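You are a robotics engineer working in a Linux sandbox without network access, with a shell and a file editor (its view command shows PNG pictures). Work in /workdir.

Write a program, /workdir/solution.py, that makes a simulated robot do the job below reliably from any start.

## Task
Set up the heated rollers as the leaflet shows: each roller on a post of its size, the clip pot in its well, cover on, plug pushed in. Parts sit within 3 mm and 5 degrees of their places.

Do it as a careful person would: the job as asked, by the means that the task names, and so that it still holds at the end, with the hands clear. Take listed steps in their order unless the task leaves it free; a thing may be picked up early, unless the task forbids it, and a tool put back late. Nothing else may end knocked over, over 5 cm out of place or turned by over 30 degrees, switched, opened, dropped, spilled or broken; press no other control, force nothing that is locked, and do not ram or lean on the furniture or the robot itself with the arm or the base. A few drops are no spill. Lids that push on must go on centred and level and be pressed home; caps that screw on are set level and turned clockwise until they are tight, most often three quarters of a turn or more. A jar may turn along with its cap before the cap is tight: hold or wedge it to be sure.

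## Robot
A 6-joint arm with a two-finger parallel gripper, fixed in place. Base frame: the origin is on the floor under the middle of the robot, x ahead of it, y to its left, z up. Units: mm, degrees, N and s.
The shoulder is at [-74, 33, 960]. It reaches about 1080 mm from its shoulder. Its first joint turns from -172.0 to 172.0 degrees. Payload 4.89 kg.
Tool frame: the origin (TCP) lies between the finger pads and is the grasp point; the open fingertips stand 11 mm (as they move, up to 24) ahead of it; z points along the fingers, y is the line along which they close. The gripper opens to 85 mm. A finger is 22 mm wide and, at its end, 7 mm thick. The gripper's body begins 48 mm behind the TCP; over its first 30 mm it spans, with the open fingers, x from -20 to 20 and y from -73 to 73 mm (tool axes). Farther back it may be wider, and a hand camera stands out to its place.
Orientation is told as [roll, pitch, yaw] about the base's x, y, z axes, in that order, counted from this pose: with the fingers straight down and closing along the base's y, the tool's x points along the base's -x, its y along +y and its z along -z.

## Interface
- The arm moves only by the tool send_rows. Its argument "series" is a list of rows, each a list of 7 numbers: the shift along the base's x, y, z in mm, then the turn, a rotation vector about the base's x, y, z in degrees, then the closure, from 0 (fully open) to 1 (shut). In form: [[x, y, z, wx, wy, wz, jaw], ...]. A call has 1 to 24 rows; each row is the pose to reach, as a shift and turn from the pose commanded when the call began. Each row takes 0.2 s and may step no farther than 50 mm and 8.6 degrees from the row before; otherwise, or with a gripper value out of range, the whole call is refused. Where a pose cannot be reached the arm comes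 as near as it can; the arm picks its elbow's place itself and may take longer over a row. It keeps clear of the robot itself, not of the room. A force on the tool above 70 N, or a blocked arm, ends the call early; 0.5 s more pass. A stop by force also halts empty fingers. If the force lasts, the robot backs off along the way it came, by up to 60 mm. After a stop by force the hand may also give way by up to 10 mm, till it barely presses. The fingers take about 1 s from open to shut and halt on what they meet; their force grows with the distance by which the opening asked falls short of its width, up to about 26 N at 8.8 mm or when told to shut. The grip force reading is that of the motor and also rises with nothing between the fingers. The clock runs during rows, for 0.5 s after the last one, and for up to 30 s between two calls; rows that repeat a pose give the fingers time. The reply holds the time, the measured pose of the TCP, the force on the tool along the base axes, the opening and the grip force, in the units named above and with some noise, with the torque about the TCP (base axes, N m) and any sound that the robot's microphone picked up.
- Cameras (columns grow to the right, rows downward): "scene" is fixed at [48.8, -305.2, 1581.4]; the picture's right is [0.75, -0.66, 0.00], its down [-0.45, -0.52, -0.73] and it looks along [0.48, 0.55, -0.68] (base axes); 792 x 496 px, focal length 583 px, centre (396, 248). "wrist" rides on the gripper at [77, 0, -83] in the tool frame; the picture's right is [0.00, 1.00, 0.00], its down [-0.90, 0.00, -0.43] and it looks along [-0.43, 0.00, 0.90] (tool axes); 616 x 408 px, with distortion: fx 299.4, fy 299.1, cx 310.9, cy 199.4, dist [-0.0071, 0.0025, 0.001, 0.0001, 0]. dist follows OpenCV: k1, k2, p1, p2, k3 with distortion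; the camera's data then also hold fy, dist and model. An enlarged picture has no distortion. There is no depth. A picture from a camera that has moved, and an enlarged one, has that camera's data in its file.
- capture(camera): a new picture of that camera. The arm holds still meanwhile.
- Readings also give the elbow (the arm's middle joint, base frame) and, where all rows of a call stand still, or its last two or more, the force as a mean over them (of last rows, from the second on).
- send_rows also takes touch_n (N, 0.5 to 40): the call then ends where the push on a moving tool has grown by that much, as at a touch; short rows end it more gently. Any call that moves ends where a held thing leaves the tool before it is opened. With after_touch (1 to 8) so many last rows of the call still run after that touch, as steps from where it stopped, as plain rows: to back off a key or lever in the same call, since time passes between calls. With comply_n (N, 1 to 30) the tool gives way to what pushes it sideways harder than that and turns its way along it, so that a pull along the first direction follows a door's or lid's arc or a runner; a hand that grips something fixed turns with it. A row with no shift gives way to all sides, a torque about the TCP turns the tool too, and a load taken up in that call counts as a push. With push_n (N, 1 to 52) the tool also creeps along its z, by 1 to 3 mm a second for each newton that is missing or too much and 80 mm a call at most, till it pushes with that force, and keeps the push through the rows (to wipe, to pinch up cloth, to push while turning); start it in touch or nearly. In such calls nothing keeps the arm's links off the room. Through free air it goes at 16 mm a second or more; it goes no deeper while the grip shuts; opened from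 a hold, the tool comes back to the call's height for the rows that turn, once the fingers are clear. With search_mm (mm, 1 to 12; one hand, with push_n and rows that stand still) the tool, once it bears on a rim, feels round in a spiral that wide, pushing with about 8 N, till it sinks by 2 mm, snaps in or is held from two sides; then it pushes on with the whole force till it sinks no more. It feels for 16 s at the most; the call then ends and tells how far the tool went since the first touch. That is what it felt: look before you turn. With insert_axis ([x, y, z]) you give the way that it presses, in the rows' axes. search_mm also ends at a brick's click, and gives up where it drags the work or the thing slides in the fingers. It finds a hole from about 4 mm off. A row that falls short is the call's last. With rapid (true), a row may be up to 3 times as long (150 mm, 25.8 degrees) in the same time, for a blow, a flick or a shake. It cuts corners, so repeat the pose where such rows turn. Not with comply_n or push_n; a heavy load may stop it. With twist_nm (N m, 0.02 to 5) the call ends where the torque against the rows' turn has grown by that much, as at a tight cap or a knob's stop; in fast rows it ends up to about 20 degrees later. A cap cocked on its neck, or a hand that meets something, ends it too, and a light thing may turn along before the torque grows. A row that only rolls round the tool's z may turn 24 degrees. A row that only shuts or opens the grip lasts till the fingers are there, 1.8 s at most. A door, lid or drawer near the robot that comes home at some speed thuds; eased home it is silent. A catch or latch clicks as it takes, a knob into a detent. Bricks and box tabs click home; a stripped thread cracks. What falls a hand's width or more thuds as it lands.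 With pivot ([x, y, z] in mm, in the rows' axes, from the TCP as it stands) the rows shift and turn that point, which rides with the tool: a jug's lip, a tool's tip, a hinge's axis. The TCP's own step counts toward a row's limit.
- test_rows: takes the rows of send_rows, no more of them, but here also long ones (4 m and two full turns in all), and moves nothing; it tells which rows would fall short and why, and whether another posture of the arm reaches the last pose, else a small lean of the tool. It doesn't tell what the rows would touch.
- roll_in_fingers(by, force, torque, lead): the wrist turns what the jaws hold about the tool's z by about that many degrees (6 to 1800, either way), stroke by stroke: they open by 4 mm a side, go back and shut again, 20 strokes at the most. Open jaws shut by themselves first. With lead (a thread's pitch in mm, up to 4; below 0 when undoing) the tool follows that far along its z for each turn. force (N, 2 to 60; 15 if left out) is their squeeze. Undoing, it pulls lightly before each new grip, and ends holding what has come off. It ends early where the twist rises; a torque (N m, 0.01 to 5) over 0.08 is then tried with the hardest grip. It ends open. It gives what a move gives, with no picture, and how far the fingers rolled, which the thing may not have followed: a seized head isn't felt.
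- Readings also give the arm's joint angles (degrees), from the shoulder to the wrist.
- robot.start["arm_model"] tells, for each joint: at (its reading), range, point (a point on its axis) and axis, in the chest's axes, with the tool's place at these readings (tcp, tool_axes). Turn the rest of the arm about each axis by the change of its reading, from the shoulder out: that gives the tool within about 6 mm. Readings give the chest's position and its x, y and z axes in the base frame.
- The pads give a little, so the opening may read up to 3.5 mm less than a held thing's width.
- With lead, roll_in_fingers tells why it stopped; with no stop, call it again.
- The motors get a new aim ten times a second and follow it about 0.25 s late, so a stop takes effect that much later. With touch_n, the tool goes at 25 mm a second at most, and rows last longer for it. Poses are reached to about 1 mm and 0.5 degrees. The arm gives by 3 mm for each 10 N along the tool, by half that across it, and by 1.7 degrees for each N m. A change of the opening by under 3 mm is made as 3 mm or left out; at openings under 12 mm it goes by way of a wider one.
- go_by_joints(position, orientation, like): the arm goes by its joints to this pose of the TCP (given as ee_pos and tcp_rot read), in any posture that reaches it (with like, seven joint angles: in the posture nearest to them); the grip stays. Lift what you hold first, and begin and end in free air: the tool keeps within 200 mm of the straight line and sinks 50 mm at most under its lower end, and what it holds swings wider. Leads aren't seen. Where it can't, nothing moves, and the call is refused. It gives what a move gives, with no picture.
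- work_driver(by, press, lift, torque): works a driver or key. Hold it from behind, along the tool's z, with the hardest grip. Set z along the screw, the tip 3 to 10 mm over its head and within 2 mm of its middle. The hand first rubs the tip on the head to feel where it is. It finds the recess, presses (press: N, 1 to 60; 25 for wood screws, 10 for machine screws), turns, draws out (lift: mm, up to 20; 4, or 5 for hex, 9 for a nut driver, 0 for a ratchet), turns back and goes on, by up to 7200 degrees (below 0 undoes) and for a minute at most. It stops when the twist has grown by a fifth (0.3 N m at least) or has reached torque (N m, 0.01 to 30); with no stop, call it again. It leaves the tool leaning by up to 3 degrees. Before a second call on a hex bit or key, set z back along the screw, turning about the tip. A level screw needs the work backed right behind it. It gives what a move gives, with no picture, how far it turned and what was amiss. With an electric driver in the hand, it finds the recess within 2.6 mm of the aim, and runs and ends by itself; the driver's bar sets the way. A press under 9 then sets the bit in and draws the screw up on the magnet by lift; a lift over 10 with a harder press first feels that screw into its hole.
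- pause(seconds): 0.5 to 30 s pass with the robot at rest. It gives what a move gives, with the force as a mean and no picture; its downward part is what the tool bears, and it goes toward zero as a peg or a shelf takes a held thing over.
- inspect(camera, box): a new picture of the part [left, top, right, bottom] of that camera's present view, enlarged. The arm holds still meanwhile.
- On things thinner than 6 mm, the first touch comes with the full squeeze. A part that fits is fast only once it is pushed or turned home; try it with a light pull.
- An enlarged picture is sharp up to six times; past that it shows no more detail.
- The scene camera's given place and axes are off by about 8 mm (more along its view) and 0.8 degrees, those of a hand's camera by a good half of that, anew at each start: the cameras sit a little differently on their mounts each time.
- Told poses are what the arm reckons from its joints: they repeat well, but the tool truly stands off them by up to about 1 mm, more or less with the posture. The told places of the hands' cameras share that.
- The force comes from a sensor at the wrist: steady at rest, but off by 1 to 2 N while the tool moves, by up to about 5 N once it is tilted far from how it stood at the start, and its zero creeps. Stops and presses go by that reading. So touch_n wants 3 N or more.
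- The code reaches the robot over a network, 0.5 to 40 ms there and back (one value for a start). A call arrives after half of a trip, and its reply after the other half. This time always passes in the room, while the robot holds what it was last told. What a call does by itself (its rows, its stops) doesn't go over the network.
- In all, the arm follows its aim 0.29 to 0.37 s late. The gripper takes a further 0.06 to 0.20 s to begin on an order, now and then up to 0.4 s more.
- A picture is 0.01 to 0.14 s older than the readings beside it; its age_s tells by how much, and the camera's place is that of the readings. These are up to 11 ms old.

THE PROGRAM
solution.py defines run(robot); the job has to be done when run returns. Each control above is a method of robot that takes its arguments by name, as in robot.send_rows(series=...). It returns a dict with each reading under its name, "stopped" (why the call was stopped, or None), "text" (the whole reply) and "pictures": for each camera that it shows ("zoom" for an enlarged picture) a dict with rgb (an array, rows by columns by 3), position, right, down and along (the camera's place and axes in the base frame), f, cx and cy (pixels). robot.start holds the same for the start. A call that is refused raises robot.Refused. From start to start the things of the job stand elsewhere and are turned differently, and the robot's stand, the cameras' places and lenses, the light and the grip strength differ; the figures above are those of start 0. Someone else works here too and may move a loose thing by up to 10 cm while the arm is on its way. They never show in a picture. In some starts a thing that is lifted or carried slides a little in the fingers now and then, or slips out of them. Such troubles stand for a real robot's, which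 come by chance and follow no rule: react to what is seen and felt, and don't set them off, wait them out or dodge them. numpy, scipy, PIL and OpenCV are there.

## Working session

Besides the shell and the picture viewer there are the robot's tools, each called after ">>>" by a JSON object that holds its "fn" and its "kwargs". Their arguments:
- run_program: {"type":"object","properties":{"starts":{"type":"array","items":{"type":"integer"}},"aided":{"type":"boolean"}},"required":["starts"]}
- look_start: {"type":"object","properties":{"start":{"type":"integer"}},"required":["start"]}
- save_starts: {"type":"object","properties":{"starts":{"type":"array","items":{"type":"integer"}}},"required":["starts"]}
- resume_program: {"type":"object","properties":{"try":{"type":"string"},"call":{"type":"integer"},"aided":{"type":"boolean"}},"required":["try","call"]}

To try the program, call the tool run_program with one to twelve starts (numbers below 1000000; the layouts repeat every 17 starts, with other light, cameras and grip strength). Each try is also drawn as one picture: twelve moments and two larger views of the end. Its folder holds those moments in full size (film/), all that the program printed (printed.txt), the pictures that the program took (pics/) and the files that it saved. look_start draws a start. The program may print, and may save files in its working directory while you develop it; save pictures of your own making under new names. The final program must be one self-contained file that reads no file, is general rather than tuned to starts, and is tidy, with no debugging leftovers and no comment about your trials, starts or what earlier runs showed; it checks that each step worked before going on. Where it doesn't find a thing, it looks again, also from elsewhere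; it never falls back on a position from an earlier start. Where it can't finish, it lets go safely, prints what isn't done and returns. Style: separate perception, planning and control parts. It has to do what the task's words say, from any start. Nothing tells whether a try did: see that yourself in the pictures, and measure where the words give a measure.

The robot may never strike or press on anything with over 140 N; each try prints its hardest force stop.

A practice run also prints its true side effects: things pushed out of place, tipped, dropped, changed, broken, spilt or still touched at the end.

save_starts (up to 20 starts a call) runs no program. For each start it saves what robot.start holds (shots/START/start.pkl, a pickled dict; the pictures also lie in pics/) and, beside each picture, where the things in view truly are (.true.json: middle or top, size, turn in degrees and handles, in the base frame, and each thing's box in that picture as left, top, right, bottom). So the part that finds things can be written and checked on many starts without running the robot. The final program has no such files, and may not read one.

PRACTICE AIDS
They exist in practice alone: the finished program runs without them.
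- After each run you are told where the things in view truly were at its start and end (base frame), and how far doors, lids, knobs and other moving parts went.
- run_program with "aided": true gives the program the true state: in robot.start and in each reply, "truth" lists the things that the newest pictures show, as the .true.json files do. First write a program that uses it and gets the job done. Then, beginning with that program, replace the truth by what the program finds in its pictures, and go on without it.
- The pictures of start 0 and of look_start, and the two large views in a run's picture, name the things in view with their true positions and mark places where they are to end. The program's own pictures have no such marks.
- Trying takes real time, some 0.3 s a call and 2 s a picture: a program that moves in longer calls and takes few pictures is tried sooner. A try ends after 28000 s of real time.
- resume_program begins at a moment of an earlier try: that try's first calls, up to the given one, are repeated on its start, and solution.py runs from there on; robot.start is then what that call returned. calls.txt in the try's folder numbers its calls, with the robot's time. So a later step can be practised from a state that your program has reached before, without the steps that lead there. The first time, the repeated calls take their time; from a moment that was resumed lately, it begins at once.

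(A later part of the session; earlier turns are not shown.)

```bash
cd /workdir && cat src/c3_parts.py src/c4_things.py
```

```text
def part_outline(kind, view, pose):
    """The edges of a roller or the pot that this view can see."""
    eye, radius, half = carry(inverse(pose), view.eye), kind.radius, kind.length / 2
    tint, blue = np.array(kind.tint), Z
    rim_rise = -tint if kind is POT else -blue
    spokes = ring(1.0, 0.0, 32)
    around = np.cross(Z, spokes)
    facing = spokes @ eye - radius
    near = facing > 0.12 * np.linalg.norm(eye)
    pieces = []

    def arc(keep, height, outward, rise, inset=0.0):
        pieces.append(Outline.of(spokes * (radius - inset) + Z * height, around, outward,
                                 rise).only(keep))

    for end in (1, -1):
        if end * eye[2] > half:
            arc(facing < 0, end * (half - 0.8), spokes, rim_rise)
        else:
            arc(near, end * (half - 0.8), end * Z, rim_rise)
        if kind is POT:
            arc(near, LABEL[end > 0], end * Z, -blue)
        else:
            arc(near, end * (half - RING_WIDTH), end * Z, BRIGHTER)
    if kind is not POT and eye[2] - half > 0.25 * np.linalg.norm(eye):
        arc(slice(None), half, spokes, BRIGHTER, RING_WIDTH)
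    away = math.hypot(*eye[:2])
    if away > 1.5 * radius:
        spans = ((-half + 3, LABEL[0] - 2), (LABEL[1] + 2, half - 3)) if kind is POT else (
            (-half + 7, -3), (3, half - 7))
        for side, (low, high) in itertools.product((1, -1), spans):
            out = turn(Z * side * math.degrees(math.acos(radius / away))) @ (eye * (1, 1, 0)) / away
            foot = out * (radius - 0.3)
            pieces.append(Outline.line(foot + Z * low, foot + Z * high, out, -tint, 5))
    return Outline.join(pieces)


@cache
def coloured_patches(kind):
    """Points spread over the coloured faces of a part, and each one's normal times its area."""
    radius, half = kind.radius, kind.length / 2
    if kind is POT:
        spans, faces, disc = ((-half, LABEL[0], 1), (LABEL[1], half, 3)), (1, -1), radius
    else:
        spans, faces, disc = ((RING_WIDTH - half, half - RING_WIDTH, 5),), (1,), radius - RING_WIDTH
    points, areas = [], []
    for low, high, count in spans:
        for row in range(count):
            spokes = ring(1.0, 0.0, 12) @ turn(Z * 15 * row)
            points.append(spokes * radius + Z * (low + (row + 0.5) * (high - low) / count))
            areas.append(spokes * 2 * np.pi * radius / 12 * (high - low) / count)
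    for end in faces:
        face = np.concatenate([ring(0.35 * disc, end * half, 3), ring(0.8 * disc, end * half, 9)])
        points.append(face)
        areas.append(np.tile(Z * end * np.pi * disc ** 2 / len(face), (len(face), 1)))
    return np.concatenate(points), np.concatenate(areas)


def silhouette(view, part, margin=0.0):
    """A mask of the pixels that the part covers."""
    rims = np.concatenate([ring(part.kind.radius + margin, end * (part.kind.length / 2 + margin))
                           for end in (1, -1)])
    mask = np.zeros(view.clear.shape, np.uint8)
    pixels = np.round(view.project(carry(part.pose, rims))).astype(np.int32)
    return cv2.fillConvexPoly(mask, cv2.convexHull(pixels), 1)


class Evidence:
    """What some views say for and against a part of one kind being at a place.

    Its colour speaks for it, the bare room against it; other parts and the fingers may hide it.
    """

    def __init__(self, kind, views, others=()):
        self.kind, self.views = kind, views
        self.unknown = [np.maximum(1 - view.clear, sum(
            view.colours[other] for other in KINDS if other is not kind)) for view in views]
        for part in others:
            self.set_aside(part)

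    def set_aside(self, part):
        self.unknown = [np.maximum(unknown, silhouette(view, part, 1.0))
                        for view, unknown in zip(self.views, self.unknown)]

    def layers(self, near, blur):
        """For each view, how far each pixel speaks for and against; blurred by so many mm."""
        layers = []
        for view, unknown in zip(self.views, self.unknown):
            colour, counts = view.colours[self.kind], np.clip(1 - unknown, 0, 1)
            layer = np.dstack([colour * counts, (1 - colour) * counts]).astype(np.float32)
            sigma = float(np.clip(blur * view.scale(near), 0.5, 12))
            layers.append(cv2.GaussianBlur(layer, (0, 0), sigma))
        return layers

    def weigh(self, centres, axes, layers):
        """For each pose, the area (mm²) that speaks for it and the area that speaks against."""
        points, areas = coloured_patches(self.kind)
        glancing = 0.3 * np.linalg.norm(areas, axis=1)  # seen so flat, a face may lose its colour
        side = unit(np.cross(axes, (0.6, 0.79, 0.1)))
        rotations = np.stack([side, np.cross(axes, side), axes], 1)
        points, areas = points @ rotations + centres[:, None], areas @ rotations
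        pro, contra = np.zeros((2, len(centres)))
        for view, layer in zip(self.views, layers):
            shown = (areas * unit(view.eye - centres)[:, None]).sum(2)
            votes = view.sample(layer, view.project(points))
            pro += (votes[..., 0] * np.maximum(shown, 0)).sum(1)
            contra += (votes[..., 1] * np.maximum(shown - glancing, 0)).sum(1)
        return pro, contra

    def judge(self, pose):
        centre, axis = pose[:3, 3], pose[:3, 2]
        pro, contra = self.weigh(centre[None], axis[None], self.layers(centre, 0.5))
        return float(pro[0]), float(contra[0])

    def match(self, near, spread, floor=-np.inf, axis=None, sway=0.25):
        """The pose about this place that the colours speak for most."""
        random = np.random.default_rng(0)
        axes = unit(random.normal(size=(240, 3))) if axis is None else np.tile(axis, (40, 1))
        if axis is None:
            axes[:60, 2] = 0
            axes = unit(axes * np.where(axes[:, 2:] < 0, -1, 1))
        centres = np.tile(near, (len(axes), 1))
        for blur, rounds in ((3.0, 6), (1.2, 8)):
            layers = self.layers(near, blur)
            for _ in range(rounds):
                copies = max(2, 240 // len(axes))
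                fresh = np.repeat(np.arange(copies) > 0, len(axes))[:, None]
                centres, axes = np.tile(centres, (copies, 1)), np.tile(axes, (copies, 1))
                centres = centres + fresh * random.normal(size=centres.shape) * spread
                axes = unit(axes + fresh * random.normal(size=axes.shape) * sway)
                centres[:, 2] = np.maximum(centres[:, 2], floor + depth_below(self.kind, axes))
                pro, contra = self.weigh(centres, axes, layers)
                order = np.argsort(1.3 * contra - pro)[:max(8, len(axes) // 8)]
                centres, axes = centres[order], axes[order]
                spread, sway = spread * 0.8, sway * 0.82
        return axis_frame(centres[0], axes[0])

    def likely_places(self, points):
        """How much of the colour lies about each point in the views that see it."""
        total, count = np.zeros(len(points)), np.zeros(len(points))
        for view, unknown in zip(self.views, self.unknown):
            colour = (view.colours[self.kind] * np.clip(1 - unknown, 0, 1)).astype(np.float32)
            blur = 0.5 * self.kind.radius * view.focal[0] / np.linalg.norm(
                points - view.eye, axis=1).min().clip(250)
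            pixels = view.project(points)
            seen = view.sample(view.clear, pixels)
            total += seen * np.log(view.sample(cv2.GaussianBlur(colour, (0, 0), blur), pixels) + 0.03)
            count += seen
        return np.where(count > 1.5, np.exp(total / np.maximum(count, 1)), 0)


def depth_below(kind, axes):
    """How far a part with this axis reaches down from its middle."""
    upright = np.abs(axes[..., 2]).clip(0, 1)
    return kind.length / 2 * upright + kind.radius * np.sqrt(1 - upright ** 2)


def fit_part(kind, views, pose, leeway=(4, 4, 4, 8, 8, 0), reaches=(3, 2, 1.5)):
    pose, share = fit_outline(views, partial(part_outline, kind), pose, leeway, reaches)
    return Part(kind, pose, share)


def label_vote(view, pose):
    """Above zero if the pot's label reads upright: its tall line lies just below its middle."""
    eye = carry(inverse(pose), view.eye)
    spokes = ring(1.0, 0.0, 280)
    spokes = spokes[spokes @ unit(eye) > 0.45]
    if len(spokes) == 0:
        return 0.0
    rows = np.linspace(-10, 10, 41)
    points = carry(pose, POT.radius * spokes + (rows + np.mean(LABEL))[:, None, None] * Z)
    light = view.sample(view.image, view.project(points))[..., 1]
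    ink = np.clip(0.92 - light / np.maximum(np.percentile(light, 85, axis=0), 1), 0, 0.5)
    ink *= view.sees(points).all(0)
    return float(-5 * ink.sum(1) @ (np.sign(rows) * (np.abs(rows) < 3.4)))


def top_vote(kind, views, pose):
    """Above zero if the part is the way round that the pose says: a roller's top is coloured."""
    if kind is POT:
        return sum(label_vote(view, pose) for view in views) + 400 * pose[2, 2]
    vote, disc = 0.0, kind.radius - RING_WIDTH
    for view, end in itertools.product(views, (1, -1)):
        face = carry(pose, np.concatenate([ring(share * disc, end * kind.length / 2, 6)
                                           for share in (0.25, 0.55)]))
        shown = end * pose[:3, 2] @ unit(view.eye - face[0]) - 0.2
        pixels = view.project(face)
        counts = view.sample(view.clear - sum(
            view.colours[other] for other in KINDS if other is not kind), pixels).clip(0, 1)
        colour = np.mean((2 * view.sample(view.colours[kind], pixels) - 1) * counts)
        vote += end * max(shown, 0) * colour * 700
    return vote


def resolve_part(kind, views, pose, leeway=(4, 4, 4, 8, 8, 0)):
    """Fits a part, and turns it end for end if its top proves to be at the other end."""
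    part = fit_part(kind, views, pose, leeway)
    vote = top_vote(kind, views, part.pose)
    if vote < 0:
        shift = sum(LABEL) if kind is POT else 0.0
        part = fit_part(kind, views, nudged(part.pose, (0, 0, shift, 180, 0, 0)), leeway)
    return replace(part, top_evidence=abs(vote))


def part_near(evidence, place, floor):
    """The part of the evidence's kind about this place, or None. Standing is tried first."""
    def mark_of(part):
        pro, contra = evidence.judge(part.pose)
        if DEBUG: print('   ', part.kind.name, place, part.centre, round(part.tilt), round(part.score, 2), round(pro), round(contra), round(part.top_evidence))
        good = pro > 2 * contra and pro > 250 and part.score > 0.35
        return part.score * math.sqrt(pro - contra) if good else 0.0

    resolve = partial(resolve_part, evidence.kind, evidence.views)
    parts = [resolve(evidence.match(place, 8.0, floor, Z, 0.0))]
    marks = [1.1 * mark_of(parts[0])]
    if not (marks[0] and parts[0].tilt < 3 and parts[0].score > 0.62):
        free = evidence.match(place, 8.0, floor)
        for pose in (free, evidence.match(free[:3, 3], 4.0, floor, -free[:3, 2], 0.2)):
            parts.append(resolve(pose))
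            marks.append(mark_of(parts[-1]))
    return parts[np.argmax(marks)] if max(marks) else None


def find_parts(kind, views, count, known, zone, floor):
    """Up to so many parts of the kind about the points of the zone, besides the known parts."""
    evidence = Evidence(kind, views, [part for part in known if part.kind is kind])
    found, open_places = [], np.ones(len(zone), bool)
    likely = evidence.likely_places(zone)
    for _ in range(count + 5):
        for part in (*known, *found):
            open_places &= part.solid.distance(zone) > 4
        best = np.argmax(likely * open_places)
        if len(found) == count or likely[best] * open_places[best] < 0.14:
            break
        open_places &= np.linalg.norm(zone - zone[best], axis=1) > 24
        part = part_near(evidence, zone[best], floor)
        if part and all(other.solid.distance(part.centre) > 4 for other in (*known, *found)):
            found.append(part)
            evidence.set_aside(part)
            likely = evidence.likely_places(zone)
    return found
DEBUG = False


def handle_outline(view, pose):
    return Outline.box(Z * (COVER_HEIGHT + HANDLE_HALF[2]), HANDLE_HALF, 3.0, BRIGHTER,
                       carry(inverse(pose), view.eye), 2.5)


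def cover_outline(view, pose):
    half = (*COVER_HALF, COVER_HEIGHT / 2)
    shell = Outline.box(Z * half[2], half, 2.0, WARMER, carry(inverse(pose), view.eye), 12.0, 14.0)
    return Outline.join([handle_outline(view, pose), shell])


def search_cover(view, centre, half):
    """The pose of a cover that stands level at the height of the centre, and how well it fits."""
    plan = Plan(centre, half, 3.0)
    edge = plan.slopes(view, lightness(view), centre[2] + COVER_HEIGHT + HANDLE_HALF[2] + 4, 0.25)
    rim = Plan(centre, half, 3.0).slopes(
        view, cv2.GaussianBlur(warmth(view), (0, 0), 3), centre[2] + COVER_HEIGHT * 0.7, 0.05)
    handle = Outline.rectangle(np.zeros(3), np.add(HANDLE_HALF[:2], 1), 3, BRIGHTER, 5.0)
    shell = Outline.rectangle(np.zeros(3), np.add(COVER_HALF, 3), 14, WARMER, 25.0)

    def score_at(pose):
        return (plan.along_outline(edge, handle.moved(pose))
                + plan.along_outline(rim, shell.moved(pose)))

    fits = [fit_outline([view], cover_outline, pose, (8, 8, 0, 0, 0, 5), (6, 4, 2, 1.5))
            for pose, _ in plan.best(score_at, range(0, 180, 4), centre[2], 4, 30.0)]
    return max(fits, key=lambda fit: fit[1])


def plug_outline(view, pose):
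    eye = carry(inverse(pose), view.eye)
    body = Outline.box(np.zeros(3), PLUG_HALF, 2.8, BRIGHTER, eye, 1.5)
    nose = Outline.box(X * (PLUG_HALF[0] + NOSE_LENGTH - NOSE_HALF[0]), NOSE_HALF, 2.8, BRIGHTER,
                       eye, 1.5)
    at_end = np.abs(body.outward[:, 0]) > 0.3
    joined = np.where(body.points[:, 0] > 0, NOSE_HALF[1] + 2, 6.5)
    return Outline.join([body.only(~at_end | (np.abs(body.points[:, 1]) > joined)),
                         nose.only(nose.outward[:, 0] > -0.3)])


def search_plug(view, centre, half):
    """The pose of a plug that lies flat at the height of the centre, and how well it fits."""
    plan = Plan(centre, half, 2.0)
    light, seen = plan.draw(view, lightness(view), centre[2] + PLUG_HALF[2] + 2)
    dark = (np.tanh((cv2.blur(light, (41, 41)) - light - 0.4) / 0.2) * seen)[..., None]
    inside = np.concatenate([lattice((-11, -4, 4, 11), (-8, 0, 8), (0,)),
                             lattice((20, 25), (-5, 0, 5), (0,)), lattice((-20, -27), (0,), (0,))])
    outside = np.concatenate([lattice((-10, 0, 10), (-19, 19), (0,)),
                              lattice((-25, 26), (-14, 14), (0,)),
                              lattice((36, 42), (-5, 0, 5), (0,)), lattice((-28,), (-9, 9), (0,))])
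    points = np.concatenate([inside, outside])
    weights = np.repeat([1.0, -1.0], [len(inside), len(outside)])[:, None]
    found = plan.best(lambda pose: plan.gather(dark, carry(pose, points), weights),
                      range(0, 360, 6), centre[2] + PLUG_HALF[2], 3, 30.0)
    fits = [fit_outline([view], plug_outline, pose, (4, 4, 0, 0, 0, 6), (4, 2, 1.5))
            for pose, score in found if score > 0.55]
    return max(fits, key=lambda fit: fit[1], default=(None, 0.0))


def inlet_outline(view, pose):
    """The inlet's rim, in a frame with its z out of the heater's end and its y up."""
    return Outline.rectangle(np.zeros(3), INLET_HALF, 1.5, BRIGHTER, 1.2)


def find_mat(views, heater):
    """The mat beyond the heater's end, or None."""
    outline = Outline.rectangle(Z * MAT_HEIGHT / 2, MAT_HALF, 8, WARMER, 40.0)
    poses = poses_about(heater @ frame((-320, 30, 0)), span(100, 10), span(120, 10), span(44, 4))
    scores = contrast_across(views, warmth, outline, poses, 10.0, 0.2)

    def silhouette_of(view, pose):
        return Outline.box(Z * MAT_HEIGHT / 2, (*MAT_HALF, MAT_HEIGHT / 2), 1.0, WARMER,
                           carry(inverse(pose), view.eye), 10.0, 6.0)

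    pose, share = fit_outline(views, silhouette_of, poses[scores.argmax()], (10, 10, 0, 0, 0, 5),
                              (8, 5, 3, 2))
    if DEBUG: print('mat', scores.max(), share)
    return pose if scores.max() > 0.3 else None


def leaflet_corners():
    width, height = LEAFLET_SIZE
    up = turn(-X * LEAFLET_LEAN) @ Z * height
    return np.array([-X * width / 2, X * width / 2, X * width / 2 + up, -X * width / 2 + up])


def find_leaflet(views, heater):
    """The leaflet that stands behind the heater, or None."""
    corners = leaflet_corners()
    outline = Outline.join([
        Outline.line(0.95 * a + 0.05 * b, 0.05 * a + 0.95 * b, unit((a + b) / 2 - corners.mean(0)),
                     -Z, count)
        for a, b, count in zip(corners, np.roll(corners, -1, 0), (12, 8, 4, 8))])
    poses = poses_about(heater @ frame((-20, 250, 0)), span(120, 8), span(90, 6), span(20, 2))
    scores = contrast_across(views, lambda view: 0.3 * -lightness(view) + warmth(view), outline,
                             poses, 8.0, 0.25)
    pose, share = fit_outline(views, lambda view, pose: outline, poses[scores.argmax()],
                              (8, 8, 0, 1.5, 0, 3), (6, 4, 2))
    if DEBUG: print('leaflet', scores.max(), share)
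    return pose if scores.max() > 0.3 else None
```

```bash
cd /workdir && cat src/d_arm.py src/f_control.py dev/common.py dev/build.sh dev/e2.py
```

```text
# ======================================================================================
# Planning
# ======================================================================================

class Kinematics:
    """Closed-form joint angles of the arm, elbow up, for many tool poses at once."""

    def __init__(self, start):
        model = start["arm_model"]
        points = np.array(model["point"], float)
        side = np.array(model["axis"][1], float)
        flat = points - np.outer((points - points[0]) @ side, side)
        self.origin = np.array(start["chest position"], float) + points[0]
        self.upper_arm = np.linalg.norm(flat[3] - flat[1])
        self.forearm = np.linalg.norm(flat[4] - flat[3])
        self.offset = (points[5] - points[0]) @ side
        tool_z = np.array(model["tool_axes"], float)[2]
        from_wrist = np.array(model["tcp"], float) - points[5]
        self.hand = from_wrist @ tool_z
        self.wrist = np.linalg.norm(from_wrist - self.hand * tool_z)

    def solve(self, poses):
        """Joint angles (n x 6), the margin to the nearest limit, and balls that fill the links."""
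        x, z = poses[:, :3, 0], poses[:, :3, 2]
        centre = poses[:, :3, 3] - self.hand * z - self.origin
        radius = np.maximum(np.hypot(centre[:, 0], centre[:, 1]), self.offset + 1)
        swing = np.arctan2(centre[:, 1], centre[:, 0]) - np.arcsin(self.offset / radius)
        out = np.stack([np.cos(swing), np.sin(swing), 0 * swing], 1)
        side = np.cross(Z, out)
        link = unit(np.cross(z, side))
        knee = centre - self.wrist * link - self.offset * side
        ahead, up = (knee * out).sum(1), knee[:, 2]
        a, b = self.upper_arm, self.forearm
        elbow = np.arccos(np.clip((ahead ** 2 + up ** 2 - a * a - b * b) / (2 * a * b), -1, 1))
        shoulder = np.arctan2(ahead, up) - np.arctan2(b * np.sin(elbow), a + b * np.cos(elbow))
        link_angle = np.arctan2(link[:, 2], (link * out).sum(1))
        joints = np.degrees(np.stack([
            swing, shoulder, elbow, shoulder + elbow + link_angle,
            np.arccos(np.clip((z * side).sum(1), -1, 1)),
            np.arctan2((np.cross(x, link) * z).sum(1), -(link * x).sum(1))], 1))
        low = np.array([-165, -60, 12, 15, 25, -170])
        high = np.array([165, 105, 150, 215, 155, 170])
        margin = np.minimum(joints - low, high - joints).min(1)
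        bend = a * (np.sin(shoulder)[:, None] * out + np.cos(shoulder)[:, None] * Z)
        balls = [bend + (knee - bend) * t + 7 * side for t in (0, 0.2, 0.4, 0.6, 0.8, 1)]
        balls += [knee - 25 * side, knee + 70 * side, knee + self.offset * side,
                  knee + self.offset * side - 25 * link, centre - 45 * link, centre,
                  centre - 25 * z, centre + 50 * z]
        return joints, margin, np.stack(balls, 1) + self.origin

    LINK_RADIUS = 54.0

    def between(self, start, goal, step=15.0, swing=6.0):
        """Poses from start (left out) to goal, turning the way round that the wrist allows."""
        joints = self.solve(np.stack([start, goal]))[0]
        leans = [turn_onto(-Z, pose[:3, 2]) for pose in (start, goal)]
        yaws = [yaw_of(lean.T @ pose[:3, :3] @ POINTING_DOWN)
                for lean, pose in zip(leans, (start, goal))]
        expected = np.diff(joints[:, 0] - joints[:, 5])[0]
        spin = expected + wrap(yaws[1] - yaws[0] - expected)
        lean, other = (turn_vector(r) for r in leans)
        shift = goal[:3, 3] - start[:3, 3]
        count = max(1, math.ceil(np.linalg.norm(shift) / step),
                    math.ceil((abs(spin) + np.linalg.norm(other - lean)) / swing))
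        t = np.arange(1, count + 1)[:, None] / count
        poses = np.tile(np.eye(4), (count, 1, 1))
        poses[:, :3, 3] = start[:3, 3] + t * shift
        poses[:, :3, :3] = (turn(lean + t * (other - lean)) @ turn((yaws[0] + t * spin) * Z)
                            @ POINTING_DOWN)
        return poses


def clearance(poses, balls, solids, floor=None, limit=40.0):
    """For each pose, the least distance (up to limit) from its balls to the solids and floor."""
    points = balls[:, :3] @ poses[:, :3, :3].transpose(0, 2, 1) + poses[:, None, :3, 3]
    return points_clearance(points, balls[:, 3], solids, floor, limit)


def points_clearance(points, radii, solids, floor=None, limit=40.0):
    room = np.full(points.shape[:2], limit)
    radii = np.broadcast_to(radii, room.shape)
    if floor is not None:
        room = np.minimum(room, points[..., 2] - radii - floor)
    low, high = points.min(0), points.max(0)
    for solid in solids:
        centre = solid.pose[:3, 3]
        apart = np.linalg.norm(np.clip(centre, low, high) - centre, axis=1)
        near = np.flatnonzero(apart - radii[0] < solid.extent + limit)
        if len(near):
            room[:, near] = np.minimum(room[:, near],
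                                       solid.distance(points[:, near]) - radii[:, near])
    return room.min(1)


# ======================================================================================
# Control
# ======================================================================================

class Hand:
    """Sends motions to the robot and keeps its latest readings."""

    def __init__(self, robot, kinematics):
        self.robot = robot
        self.kinematics = kinematics
        self.reading = robot.start
        self.closure = 0.0
        self.sounds = []

    @property
    def pose(self):
        turned = Rotation.from_euler("xyz", self.reading["tcp_rot"], degrees=True).as_matrix()
        return frame(self.reading["ee_pos"], turned @ POINTING_DOWN)

    @property
    def opening(self):
        return float(np.clip(self.reading["gripper_width"], 0, FULL_OPENING))

    @property
    def force(self):
        return np.array(self.reading.get("mean force", self.reading["force"]), float)

    def send(self, rows, **options):
        series = [[*map(float, row), self.closure] for row in rows]
        self.reading = self.robot.send_rows(series=series, **options)
        self.sounds += [line for line in self.reading["text"].splitlines() if "heard" in line]
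        return self.reading["stopped"]

    def follow(self, poses, **options):
        """Goes through the poses, one to a row. Returns why it stopped early, or None."""
        base = self.pose
        for first in range(0, len(poses), 21):
            chunk = poses[first:first + 21]
            rows = [[*(pose[:3, 3] - base[:3, 3]), *turn_vector(pose[:3, :3] @ base[:3, :3].T)]
                    for pose in chunk]
            stopped = self.send(rows, **options)
            if stopped:
                return stopped
            if "out of reach" in self.reading["text"]:
                return "out of reach"
            base = chunk[-1]
        return None

    def move(self, *waypoints, step=45.0):
        """Moves through free air, pausing at each waypoint so that no corner is cut."""
        poses, last = [], self.pose
        for pose in waypoints:
            poses += [*self.kinematics.between(last, pose, step, 8.0), pose]
            last = pose
        stopped = self.follow(poses)
        if stopped:
            raise Trouble(f"a move ended early ({stopped})")

    def settle(self, pose, tolerance=0.45):
        """Takes out what is left between the arm's pose and the one asked."""
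        for _ in range(3):
            distance, angle = gap(self.pose, pose)
            if distance < tolerance and angle < 0.3:
                break
            self.move(pose)

    def feel(self, goal, touch, step=5.0):
        """Moves straight toward the goal until it is there or meets a push of so many newtons."""
        poses = [*self.kinematics.between(self.pose, goal, step, 3.0), goal]
        stopped = self.follow(poses, touch_n=touch)
        if stopped and "as much as was asked" not in stopped:
            raise Trouble(f"a move ended early ({stopped})")
        return bool(stopped)

    def aim_fingers(self, opening):
        """Sets the opening that the fingers take during the next motion."""
        self.closure = float(np.clip(1 - opening / FULL_OPENING, 0, 1))

    def set_fingers(self, opening):
        self.aim_fingers(opening)
        self.send([np.zeros(6)])

    def picture(self, camera="wrist", box=None):
        if box is None:
            return self.robot.capture(camera=camera)["pictures"][camera]
        return self.robot.inspect(camera=camera, box=[int(v) for v in box])["pictures"]["zoom"]
import os,glob,pickle,time,subprocess
subprocess.run(['bash','/workdir/dev/build.sh'])
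from sol import *
np.set_printoptions(precision=2,suppress=True,linewidth=170)
DS=sorted(glob.glob('/workdir/runs/00[89]_start*/data.pkl'),key=lambda p:int(p.split('start')[1].split('/')[0])%17)
def num(p): return int(p.split('start')[1].split('/')[0])
def load(p): return pickle.load(open(p,'rb'))
def mk(s,mount):
    if s['cam']=='scene': return View(s,Mount())
    if 'tool' in s: return View(s,mount,s['tool'],s['opening'])
    return View(s,mount,frame(s['p'],s['R']),s['width'])
def u8(v): return np.ascontiguousarray(np.clip(v.image,0,255).astype(np.uint8))
def dots(im,px,c=(255,0,0),r=8):
    for u in np.reshape(px,(-1,2)):
        if np.abs(u).max()<5000: cv2.circle(im,tuple(np.int32(u*16).tolist()),r,c,-1,cv2.LINE_AA,4)
    return im
def sheet(ims,cols,out='/workdir/pics/a.png',sc=1):
    h=max(i.shape[0] for i in ims); w=max(i.shape[1] for i in ims); W=np.zeros((h*-(-len(ims)//cols),w*cols,3),np.uint8)
    for k,i in enumerate(ims): W[k//cols*h:k//cols*h+i.shape[0],k%cols*w:k%cols*w+i.shape[1]]=i if i.ndim==3 else i[...,None]
    if sc!=1: W=cv2.resize(W,None,fx=sc,fy=sc,interpolation=cv2.INTER_AREA if sc<1 else cv2.INTER_CUBIC)
    cv2.imwrite(out,W[...,::-1])
def trueH(i):
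    import json
    T=json.load(open(f'/workdir/shots/{i}/pics/000_scene.true.json'))['things']; pl=[t for t in T if 'plug' in t['name']][0]
    return level([*pl['centre'][:2],740],pl['yaw']-180)@frame([-220,-149.3,0])
cd /workdir; cat src/*.py > dev/sol.py
import pickle
CAM=np.array([77.,0,-83]); ALONG=np.array([-0.43,0,0.903])
def run(robot):
    K=Kinematics(robot.start); hand=Hand(robot,K); shots=[]
    T=robot.start['truth']; pl=[t for t in T if 'plug' in t['name']][0]
    hy=pl['yaw']-180; H=level([*pl['centre'][:2],740],hy)@frame([-220,-149.3,0])
    def snap(tag,cam='wrist',box=None):
        r=robot.capture(camera=cam) if box is None else robot.inspect(camera=cam,box=box)
        p=dict(list(r['pictures'].values())[0]); p.update(tag=tag,tool=hand.pose,opening=hand.opening,truth=r['truth'],cam=cam); shots.append(p)
    def view(target,dist,yaw,pitch,low=940):
        best=None
        for dy in (0,15,-15,30,-30,45,-45,60,-60,90,-90):
            for dp in (0,-8,-16,-24,-32,-40):
                for k in (1,0.9,1.1):
                    R=tool_rotation(yaw+dy,pitch+dp); P=frame(np.array(target)-R@(CAM+ALONG*dist*k),R)
                    j,m,b=K.solve(P[None]); c=abs(dy)/2+abs(dp)+abs(k-1)*50
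                    bh=carry(inverse(H),b[0]); ph=carry(inverse(H),P[:3,3])
                    if m[0]>4 and P[2,3]>low and ph[1]<190+max(0,ph[2]-200)*0.5 and bh[:,1].max()<300 and (best is None or c<best[0]): best=(c,P)
        if best is None: print('no view'); return False
        P=best[1]; path=K.between(hand.pose,P); 
        if K.solve(path)[1].min()<0: print('path margin',K.solve(path)[1].min())
        try: hand.move(P)
        except Trouble as e: print(e)
        return True
    hc=carry(H,[0,0,70]); y0=hy+90
    view(hc,330,y0,5); snap('h0')
    view(hc,360,y0+80,15); snap('h1')
    view(hc,360,y0-80,-5); snap('h2')
    ro=[t for t in T if 'hair' in t['name'] or 'pot' in t['name']]
    c=np.array([t['centre'] for t in ro]); m=(c.min(0)+c.max(0))/2
    view(m,420,y0+10,5); snap('s0'); 
    view(m,400,y0+80,5); snap('s1'); 
    view(m,400,y0-50,15); snap('s2'); snap('scene','scene')
    for t in ro:
        if t['tilt'] or 'pot' in t['name']:
            az=math.degrees(math.atan2(t['centre'][1],t['centre'][0]-60))
            if view(t['centre'],230,az,0,880): snap('close')
    view(carry(H,[260,-20,50]),450,y0-20,10); snap('c0')
    cv=[t for t in T if 'cover' in t['name']][0]
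    view(np.array(cv['centre'])+[0,0,30],330,wrap(2*(cv['yaw']-y0))/2+y0,15); snap('c1')
    view(pl['centre'],260,y0,10); snap('p0',box=[206,136,410,272])
    pickle.dump(dict(shots=shots,H=H,start=robot.start),open('data.pkl','wb'))
```

```bash
cd /workdir && cat dev/t_cal.py dev/t_parts.py dev/t_things.py dev/t_scene.py dev/sh.py sheet.py; ls runs; head -60 truth_all.txt; nproc; free -g
```

```text
from common import *
out={}
for p in DS:
    D=load(p); H=D['H']; m=Mount(); t=time.time()
    vs=[mk(s,m) for s in D['shots'] if s['tag'] in('h0','h1','h2')]
    gs=[];sc=[]
    for v in vs:
        f=search_heater(v,H[:3,3]+[30,-20,0],260,range(0,360,3),4.0,2)
        g,q=fit_outline([v],heater_outline,f[0][0],(10,10,10,0,0,5),(5,3,2)); gs.append(g); sc.append((round(f[0][1],2),round(f[1][1],2),round(q,2)))
    P,q=calibrate(vs,gs); e=inverse(H)@P; m3=m.error.copy()
    ex=[mk(s,m) for s in D['shots'] if s['tag'] in('s0','s1','s2','c0')]
    P2,q2=calibrate(vs+ex,[P]*7); e2=inverse(H)@P2
    print(num(p),num(p)%17,round(time.time()-t,1),sc,'\n   ',e[:3,3],round(yaw_of(e),2),round(q,2),m3,'\n   ',e2[:3,3],round(yaw_of(e2),2),round(q2,2),m.error)
    out[p]=(P2,m.error.copy())
pickle.dump(out,open('cal.pkl','wb'))
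from common import *
import sys,sol
C=pickle.load(open('cal.pkl','rb'))
KN={'large':LARGE,'mediu':MEDIUM,'small':SMALL,'clip ':POT}
sel=[int(a) for a in sys.argv[1:]]; sol.DEBUG=bool(sel)
for p in DS:
    if sel and num(p) not in sel: continue
    D=load(p); m=Mount(); m.error=C[p][1]; H=C[p][0]; t0=time.time()
    sh=[s for s in D['shots'] if s['tag'] in('s0','s1','s2')]; vs=[mk(s,m) for s in sh]
    T={tuple(t['centre']):t for s in sh for t in s['truth'] if t['name'][:5] in KN}
    zone=carry(H,lattice(range(-600,150,8),range(-320,320,8),(16,38,62,90,120)))
    parts=[]
    for k in KINDS: parts+=find_parts(k,vs,k.count,parts,zone,H[2,3])
    errs=[];odd=[]
    for q in parts:
        t=min(T.values(),key=lambda t:np.linalg.norm(q.centre-t['centre'])); e=q.centre-t['centre']; errs.append([*e,q.tilt if t['tilt']==0 else 0,q.score])
        if t['tilt'] or np.linalg.norm(e)>4 or q.tilt>4 or KN[t['name'][:5]] is not q.kind: odd.append((q.kind.name[:5],e.round(1).tolist(),round(q.tilt),t['tilt'],round(float(q.score),2),round(q.top_evidence)))
    errs=np.array(errs)
    print(num(p),len(parts),round(time.time()-t0,1),np.median(errs,0),errs[:,4].min().round(2),odd)
    if sel:
        ims=[]
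        for v in vs:
            im=cv2.resize(u8(v),None,fx=1.5,fy=1.5,interpolation=cv2.INTER_CUBIC)
            for q in parts: dots(im,v.project(carry(q.pose,part_outline(q.kind,v,q.pose).points))*1.5+.25,r=8)
            ims.append(im)
        v=vs[0]; ims.append(cv2.resize((255*np.dstack([v.colours[MEDIUM]+v.colours[POT],v.colours[SMALL]+v.colours[POT],v.colours[LARGE]]).clip(0,1)).astype(np.uint8),None,fx=1.5,fy=1.5))
        sheet(ims,2)
from common import *
import sol; sol.DEBUG=True
C=pickle.load(open('cal.pkl','rb')); ims=[]
for p in DS:
    D=load(p); m=Mount(); m.error=C[p][1]; H=C[p][0]; S={s['tag']:s for s in D['shots']}; t0=time.time()
    vs=[mk(S[k],m) for k in('h0','h1','h2','s0','s1','s2','c0')]
    rel=lambda P:'None' if P is None else f"{(inverse(H)@P)[:3,3]} {yaw_of(inverse(H)@P):.1f}"
    M=find_mat(vs[3:6],H); t1=time.time(); L=find_leaflet(vs[:6],H); t2=time.time()
    cv,q=search_cover(vs[6],carry(H,(330,0,0)),300); t3=time.time(); pl,qp=search_plug(vs[6],carry(H,(250,100,0)),220); t4=time.time()
    T={t['name']:t for s in D['shots'] for t in s['truth']}; tc=T['roller cover']; tp=T['heater plug']
    print(num(p),'mat',rel(M),'leaf',rel(L),'cover',cv[:2,3]-tc['centre'][:2],round(wrap(2*(yaw_of(cv)-tc['yaw']))/2,1),round(q,2),'plug',rel(pl),round(qp,2),np.diff([t0,t1,t2,t3,t4]))
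from common import *
for i in range(17):
    s=pickle.load(open(f'../shots/{i}/start.pkl','rb')); v=View(s['pictures']['scene'],Mount()); H=trueH(i); t=time.time()
    f=search_heater(v,(300,0,740),900,range(0,360,4),6.0,3)
    print(i,round(time.time()-t,1),[(np.round((inverse(H)@p)[:2,3]).tolist(),round(yaw_of(inverse(H)@p)),round(sc,2)) for p,sc in f])
import sys,pickle,os
from PIL import Image, ImageDraw
S=pickle.load(open(sys.argv[1],'rb')); S=S['shots'] if isinstance(S,dict) else S; out=sys.argv[2]; cols=int(sys.argv[3]); sel=sys.argv[4:]
sc=float(os.environ.get('SC',1))
L=[(i,s) for i,s in enumerate(S) if s['tag'] in sel or str(i) in sel]
ims=[Image.fromarray(s['rgb']) for i,s in L]
ims=[i.resize((int(i.width*sc),int(i.height*sc)),Image.LANCZOS) for i in ims]
w=max(i.width for i in ims);h=max(i.height for i in ims)
W=Image.new('RGB',(w*cols,h*((len(ims)+cols-1)//cols))); d=ImageDraw.Draw(W)
for k,im in enumerate(ims):
    W.paste(im,((k%cols)*w,(k//cols)*h)); d.text(((k%cols)*w+3,(k//cols)*h+3),f"{L[k][0]} {L[k][1]['tag']}",fill=(255,0,0))
W.save(out)
import sys
from PIL import Image, ImageDraw
out=sys.argv[1]; cols=int(sys.argv[2]); fs=sys.argv[3:]
import os
sc=float(os.environ.get('SC',1))
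ims=[Image.open(f).convert('RGB') for f in fs]
ims=[i.resize((int(i.width*sc),int(i.height*sc)),Image.LANCZOS) for i in ims]
w=max(i.width for i in ims);h=max(i.height for i in ims)
W=Image.new('RGB',(w*cols,h*((len(ims)+cols-1)//cols)))
d=ImageDraw.Draw(W)
for k,i in enumerate(ims):
    W.paste(i,((k%cols)*w,(k//cols)*h)); d.text(((k%cols)*w+3,(k//cols)*h+3),'/'.join(fs[k].split('/')[-3:]),fill=(255,255,0))
W.save(out)
002_start1
003_start0
004_start0
005_start0
006_start0
007_start0
008_start21
008_start29
008_start31
009_start34
009_start35
009_start36
009_start37
009_start39
009_start40
009_start41
009_start42
009_start43
009_start44
009_start45
009_start50
--- 0 15 [57.3, 550.0, 1032.9] [0.0, 0.0, 0.0] [-0.1, -0.3, 960.0] [  48.8 -305.2 1581.4] 583.2 [-74.0, 33.0, 0.0]
    large  [594.0, 748.0, 779.0] 125.0 0 
    large  [632.0, 658.0, 779.0] -90.0 0 
    large  [500.0, 591.0, 779.0] -90.0 0 
    large  [583.0, 577.0, 779.0] 86.0 0 
    medium [380.0, 695.0, 771.0] -53.0 0 
    medium [572.0, 509.0, 779.0] 31.0 0 
    medium [645.0, 512.0, 779.0] -155.0 0 
    medium [566.0, 658.0, 779.0] -90.0 0 
    small  [500.0, 658.0, 779.0] -90.0 0 
    small  [510.0, 497.0, 779.0] 36.0 0 
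    small  [769.0, 667.0, 752.0] 89.0 90 
    small  [632.0, 591.0, 779.0] -90.0 0 
    clip p [708.0, 521.0, 778.0] -90.0 0 [45.0, 45.0, 60.0]
    roller [561.0, -45.0, 791.0] 2.0 0 [290.0, 156.0, 103.0]
    heater [704.0, 90.0, 748.0] 90.0 90 [24.0, 17.0, 43.0]
--- 1 15 [354.0, 533.4, 1066.7] [0.0, 0.0, 0.0] [0.1, 0.2, 960.0] [ 461.7 -663.  1661.2] 462.3 [-43.2, 91.6, 0.0]
    large  [716.0, 453.0, 779.0] -52.0 0 
    large  [682.0, 358.0, 779.0] -90.0 0 
    large  [550.0, 291.0, 779.0] -90.0 0 
    large  [616.0, 291.0, 779.0] -90.0 0 
    medium [452.0, 412.0, 771.0] 99.0 0 
    medium [616.0, 224.0, 779.0] -90.0 0 
    medium [682.0, 224.0, 779.0] -90.0 0 
    medium [616.0, 358.0, 779.0] -90.0 0 
    small  [527.0, 341.0, 779.0] -46.0 0 
    small  [550.0, 224.0, 779.0] -90.0 0 
    small  [740.0, 341.0, 779.0] -150.0 0 
    small  [682.0, 291.0, 779.0] -90.0 0 
    clip p [742.0, 200.0, 778.0] 93.0 0 [45.0, 45.0, 60.0]
    roller [605.0, -380.0, 791.0] -7.0 0 [290.0, 156.0, 103.0]
    heater [754.0, -210.0, 748.0] 90.0 90 [24.0, 17.0, 43.0]
--- 2 16 [534.5, 169.0, 1112.7] [0.0, 0.0, 0.1] [-0.0, 0.1, 959.9] [ 291.7 -659.4 1488.1] 569.4 [49.9, 137.6, 0.0]
    large  [664.0, 506.0, 779.0] -111.0 0 
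    large  [732.0, 408.0, 779.0] -90.0 0 
    large  [600.0, 342.0, 779.0] -90.0 0 
    large  [661.0, 307.0, 779.0] -8.0 0 
    medium [483.0, 469.0, 771.0] -175.0 0 
    medium [678.0, 228.0, 776.0] -163.0 23 
    medium [746.0, 243.0, 779.0] -87.0 0 
    medium [666.0, 408.0, 779.0] -90.0 0 
    small  [600.0, 408.0, 779.0] -90.0 0 
    small  [600.0, 274.0, 779.0] -90.0 0 
    small  [696.0, 455.0, 779.0] -170.0 0 
    small  [727.0, 311.0, 779.0] 105.0 0 
    clip p [820.0, 396.0, 778.0] -153.0 0 [45.0, 45.0, 60.0]
    roller [588.0, -299.0, 791.0] 92.0 0 [290.0, 156.0, 103.0]
    heater [804.0, -160.0, 748.0] 90.0 90 [24.0, 17.0, 43.0]
    roller [655.0, 60.0, 793.0] -90.0 0 [290.0, 156.0, 106.0]
--- 3 15 [142.6, 422.7, 1052.4] [0.1, 0.0, 0.1] [0.0, -0.0, 959.9] [ -64.8 -332.1 1381.6] 608.6 [-60.5, 67.3, 0.0]
    large  [701.0, 528.0, 779.0] 11.0 0 
    large  [632.0, 658.0, 779.0] -90.0 0 
    large  [500.0, 591.0, 779.0] -90.0 0 
    large  [566.0, 591.0, 779.0] -90.0 0 
    medium [409.0, 733.0, 771.0] -130.0 0 
    medium [566.0, 524.0, 779.0] -90.0 0 
    medium [647.0, 561.0, 779.0] 172.0 0 
    medium [566.0, 658.0, 779.0] -90.0 0 
    small  [500.0, 658.0, 779.0] -90.0 0 
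    small  [500.0, 524.0, 779.0] -90.0 0 
2
               total        used        free      shared  buff/cache   available
Mem:               3           0           3           0           0           3
Swap:              0           0           0
```

View /workdir/start0/pics/000_scene.png

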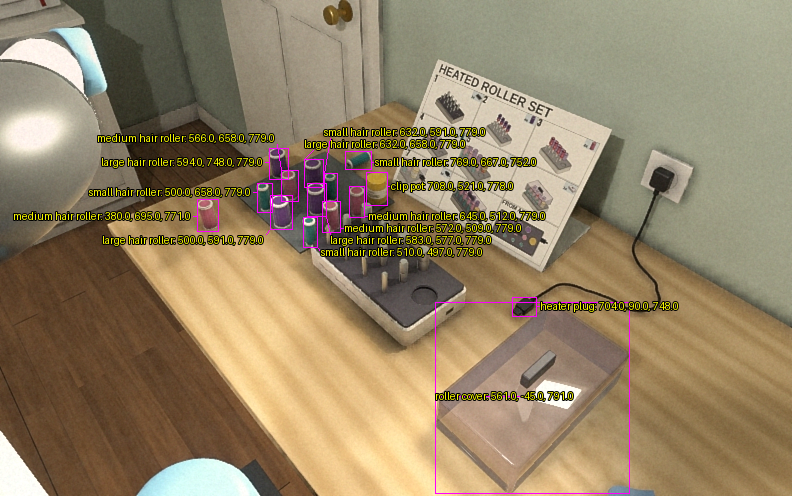

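```bash
cd /workdir && cat dev/e1.py dev/xlib.py; cat runs/007_start0/printed.txt | tail -40; ls runs/007_start0 runs/009_start34
```

```text
H=np.array([555.2,310.6,740]); RH=rz(-89.5)
def W(*p): return H+RH@np.array(p,float)
def jw(w): return 1-w/85.
def tr(x,name):
    t=[t for t in x.truth if name in t['name']][0]
    print('   truth',t['name'],t['centre'],t['yaw'],t['tilt']); return np.array(t['centre'],float)
def run(robot):
    x=X(robot)
    x.go([450,550,950]); c=tr(x,'pot')+[0,0,30]; d=45
    for k in range(2):
        x.go([c[0],c[1],900],down(0),jw(d+14)); x.zoom('pre',1.0001); c=tr(x,'pot')+[0,0,30]
        x.go(c+[0,0,55],hold=2); x.zoom('pre',1.0001); c=tr(x,'pot')+[0,0,30]
    x.go(c+[0,0,-4],hold=2,touch_n=6); x.grip(1); x.show('grip'); x.go([c[0],c[1],900]); x.go([600,500,930]); x.show('lift')
    p=W(109,0,58); x.go([p[0],p[1],930],down(90)); x.go(p+[0,0,56+8],hold=3); x.zoom('held',2,(308,260))
    x.go(p+[0,0,56-20],touch_n=8); x.show('in'); x.grip(jw(d+8)); x.go([x.p[0],x.p[1],940]); x.zoom('placed',2,(308,220)); tr(x,'pot')
    c=np.array([561,-45,843.])
    x.go([c[0],c[1],940],down(2),jw(40)); x.snap('pre'); tr(x,'cover');x.go(c+[0,0,5],hold=2); x.grip(1); x.show('grip'); x.go([c[0],c[1],1000],hold=3); x.show('lift'); x.snap('held')
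    x.go([H[0],H[1],1000],down(90.5),hold=3); x.snap('held'); x.go([H[0],H[1],915],hold=3); x.show('low'); x.snap('held')
    x.go([H[0],H[1],890],touch_n=6); x.show('cover in'); x.snap('held'); tr(x,'cover')
    x.go([H[0],H[1],888],touch_n=20); x.show('cover in'); x.grip(jw(40)); x.go([H[0],H[1],1000]); x.snap('placed'); tr(x,'cover')
    c=np.array([712,90,740.])
    x.go([c[0],c[1],950],down(0,25),jw(44)); x.zoom('pre',2); tr(x,'plug'); x.go(c+[0,0,27]+[8,0,0],hold=2); x.show('at'); x.grip(1); x.show('grip')
    x.go(c+[8,0,60],hold=3); x.show('lift'); x.zoom('held',3,(308,230))
    z=27+15.5
    p=W(145+13+16.5+8+10,29.7,z); x.go([p[0],p[1],800],down(-89.5,25),hold=3); x.show('turn')
    x.go(p,hold=3); x.go(x.cp+p-x.p,hold=3); x.show('front'); x.zoom('held',2,(308,200)); tr(x,'plug')
    x.go(x.cp-8*RH[:,0],hold=2)
    for k in range(14):
        x.go(x.cp-1.5*RH[:,0],hold=2); x.show('push')
        if np.linalg.norm(x.last['force'])>35: break
    x.zoom('held',2,(308,200)); tr(x,'plug'); tr(x,'roller heater')
    x.grip(jw(40)); x.go(x.cp-60*x.cR[:,2]); x.zoom('placed',2,(308,200)); tr(x,'plug')
    x.go(x.cp+[0,-100,100]); x.view(W(160,30,24),260,down(0,-0,0)); x.zoom('placed',3)
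    x.save()
import numpy as np, pickle, time, math, json
import cv2
from scipy.spatial.transform import Rotation as Rot
R0=np.diag([-1.,1,-1])
def rz(d): return Rot.from_euler('z',d,degrees=True).as_matrix()
def ry(d): return Rot.from_euler('y',d,degrees=True).as_matrix()
def rx(d): return Rot.from_euler('x',d,degrees=True).as_matrix()
def down(yaw,pitch=0,roll=0): return rz(yaw)@ry(pitch)@rx(roll)@R0
CAM=np.array([77.,0,-83]); ALONG=np.array([-0.43,0,0.903])
class X:
    def __init__(s,robot):
        s.r=robot; s.jaw=0; s.upd(robot.start); s.cp=s.p.copy(); s.cR=s.R.copy(); s.shots=[]; s.truth=robot.start.get('truth')
    def upd(s,r):
        s.last=r
        s.p=np.array(r['ee_pos'],float); s.R=Rot.from_euler('xyz',r['tcp_rot'],degrees=True).as_matrix()@R0
        if 'truth' in r: s.truth=r['truth']
    def split(s,R,p):
        z=R[:,2]; ax=np.cross([0,0,-1.],z); n=np.linalg.norm(ax)
        t=ax/n*math.atan2(n,-z[2]) if n>1e-9 else np.zeros(3)
        Y=Rot.from_rotvec(-t).as_matrix()@R@R0
        yaw=math.degrees(math.atan2(Y[1,0],Y[0,0]))
        w=p-242*z
        az=math.degrees(math.atan2(w[1],w[0]-60)-math.asin(min(1,127/np.hypot(w[0]-60,w[1]))))
        return t,az+(yaw-az+180)%360-180
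    def go(s,p,R=None,jaw=None,step=45,hold=1,**kw):
        R=s.cR if R is None else R; p=np.array(p,float)
        if jaw is not None: s.jaw=jaw
        t0,y0=s.split(s.cR,s.cp); t1,y1=s.split(R,p); p0=s.cp.copy()
        n=max(1,math.ceil(np.linalg.norm(p-p0)/step),math.ceil((abs(y1-y0)+np.degrees(np.linalg.norm(t1-t0)))/8))
        P=[(p0+(p-p0)*i/n,Rot.from_rotvec(t0+(t1-t0)*i/n).as_matrix()@rz(y0+(y1-y0)*i/n)@R0) for i in range(1,n+1)]
        P+=[P[-1]]*hold
        while P:
            part,P=P[:21],P[21:]
            rows=[[*(a-s.cp),*np.degrees(Rot.from_matrix(b@s.cR.T).as_rotvec()),s.jaw] for a,b in part]
            r=s.r.send_rows(series=[[float(v) for v in x] for x in rows],**kw); s.upd(r)
            s.cp,s.cR=part[-1]
            if r['stopped'] or 'out of reach' in r['text']:
                s.cp=s.p.copy(); s.cR=s.R.copy(); break
        return r
    def grip(s,jaw):
        s.jaw=jaw; r=s.r.send_rows(series=[[0,0,0,0,0,0,jaw]]); s.upd(r); return r
    def view(s,target,dist,R):
        p=np.array(target,float)-R@(CAM+ALONG*dist); return s.go(p,R,hold=2)
    def snap(s,tag,box=None,cam='wrist'):
        r=s.r.capture(camera=cam) if box is None else s.r.inspect(camera=cam,box=box)
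        pic=dict(list(r['pictures'].values())[0]); pic.update(tag=tag,cam=cam,box=box,p=s.p,R=s.R,width=s.last['gripper_width'],truth=r.get('truth'),joints=s.last['joint angles'])
        s.shots.append(pic); return pic
    def zoom(s,tag,z,c=(308,204)):
        w,h=308/z,204/z
        return s.snap(tag,[int(c[0]-w),int(c[1]-h),int(c[0]+w),int(c[1]+h)])
    def save(s): pickle.dump(s.shots,open('shots.pkl','wb'))
    def show(s,tag=''):
        r=s.last; L=[l for l in r['text'].split('\n') if l.split(':')[0] not in ('time','ee_pos','tcp_rot','force','mean force','ft_torque','gripper_width','grip_force','joint angles','elbow','chest position','chest axes',"joints allow a turn about the tool's z of")]
        print(tag,r['time'],r['ee_pos'],r['tcp_rot'],'F',r.get('mean force',r['force']),'w',r['gripper_width'],[l[:70] for l in L])
   truth clip pot [708.0, 521.0, 778.0] -90.0 0
   truth clip pot [708.0, 521.0, 778.0] -90.0 0
   truth clip pot [708.0, 521.0, 778.0] -90.0 0
   truth clip pot [708.0, 521.0, 778.0] -90.0 0
grip 13.7 [708.3, 521.1, 803.6] [0.0, 0.0, 0.0] F [-0.17, 0.02, -0.07] w 44.4 []
lift 16.5 [600.2, 500.0, 930.2] [0.0, 0.0, 0.0] F [0.2, 0.0, -0.6] w 44.4 []
in 23.0 [556.0, 201.8, 845.8] [0.2, 0.0, 89.9] F [-1.0, -0.1, 0.7] w 44.4 ['stopped in row 1: the force on the tool changed by as much as was aske']
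   truth clip pot [556.0, 202.0, 820.0] 0.0 0
   truth roller cover [561.0, -45.0, 791.0] 2.0 0
grip 31.8 [561.3, -44.5, 848.1] [-0.1, 0.2, 2.2] F [0.19, -0.53, 0.26] w 16.1 []
lift 33.8 [560.8, -44.9, 999.8] [-0.1, 0.2, 2.3] F [-0.37, 0.08, -2.81] w 16.1 []
low 39.1 [555.3, 310.2, 914.7] [-0.4, 0.0, 90.4] F [-0.23, 0.18, -3.39] w 16.1 []
cover in 40.8 [555.3, 310.2, 898.1] [-0.3, 0.1, 90.4] F [-0.4, -0.1, -2.2] w 16.1 ['stopped in row 2: the force on the tool changed by as much as was aske']
   truth roller cover [555.0, 310.0, 842.0] 90.0 0
cover in 42.0 [555.2, 310.2, 898.1] [-0.3, 0.1, 90.4] F [-0.3, 0.3, -2.4] w 16.1 ['stopped in row 2: the force on the tool changed by as much as was aske']
   truth roller cover [555.0, 310.0, 841.0] 90.0 0
   truth heater plug [704.0, 90.0, 748.0] 90.0 90
at 50.6 [720.5, 89.6, 766.8] [0.0, 25.1, 0.0] F [0.33, -1.49, 0.15] w 44.4 []
grip 52.0 [720.5, 89.6, 766.9] [0.0, 25.1, 0.0] F [-0.02, -1.35, 0.94] w 24.0 []
lift 53.4 [721.2, 90.4, 800.0] [0.0, 25.1, 0.0] F [-0.13, -1.31, 0.25] w 24.0 []
turn 57.9 [587.2, 119.1, 799.8] [-0.2, 25.0, -89.6] F [0.39, -1.76, -1.71] w 24.0 []
front 60.7 [586.9, 118.5, 782.4] [-0.2, 25.0, -89.6] F [0.21, -1.82, -1.44] w 24.0 []
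   truth heater plug [587.0, 135.0, 764.0] 1.0 90
push 63.2 [586.6, 127.7, 782.2] [-0.2, 25.0, -89.6] F [0.26, -2.16, -1.44] w 24.0 []
push 64.4 [586.2, 128.5, 782.5] [-0.2, 25.0, -89.6] F [-1.36, -4.77, -0.89] w 24.0 []
push 65.6 [586.1, 129.8, 782.5] [-0.3, 25.0, -89.5] F [-2.56, -5.54, -1.18] w 24.0 []
push 66.9 [585.8, 132.0, 782.4] [-0.3, 24.9, -89.5] F [-2.14, -5.73, -1.43] w 24.0 []
push 68.1 [585.8, 133.0, 782.5] [-0.3, 24.9, -89.5] F [-2.18, -6.11, -1.51] w 24.0 []
push 69.3 [585.7, 133.9, 782.5] [-0.3, 24.8, -89.5] F [-2.22, -7.47, -1.6] w 24.0 []
push 70.5 [586.2, 134.7, 782.7] [-0.4, 24.7, -89.5] F [-4.08, -9.94, -1.5] w 24.0 []
push 71.8 [585.7, 135.5, 782.7] [-0.3, 24.6, -89.6] F [-2.64, -11.51, -1.94] w 24.0 []
push 73.0 [585.9, 137.9, 782.7] [-0.4, 24.7, -89.5] F [-4.0, -9.46, -1.78] w 24.0 []
push 74.2 [586.0, 139.5, 782.6] [-0.3, 24.7, -89.6] F [-2.6, -9.76, -2.11] w 24.0 ['heard: snap']
push 75.4 [586.0, 139.6, 782.7] [-0.3, 24.6, -89.7] F [-3.16, -13.92, -2.27] w 24.0 []
push 76.7 [586.3, 140.3, 782.8] [-0.3, 24.4, -89.8] F [-3.52, -16.72, -2.62] w 24.0 []
push 77.9 [587.4, 141.8, 782.7] [-0.1, 24.4, -89.7] F [-0.32, -17.52, -3.85] w 24.0 []
push 79.1 [587.6, 142.2, 782.7] [-0.1, 24.4, -89.7] F [-0.53, -18.33, -3.75] w 24.0 []
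   truth heater plug [587.0, 159.0, 764.0] 1.0 89
   truth roller heater [556.0, 312.0, 793.0] -89.0 0
   truth heater plug [587.0, 159.0, 764.0] 1.0 90
runs/007_start0:
calls.txt
film
film.png
pics
printed.txt
shots.pkl
solution.py

runs/009_start34:
calls.txt
data.pkl
film
film.png
pics
printed.txt
solution.py
```

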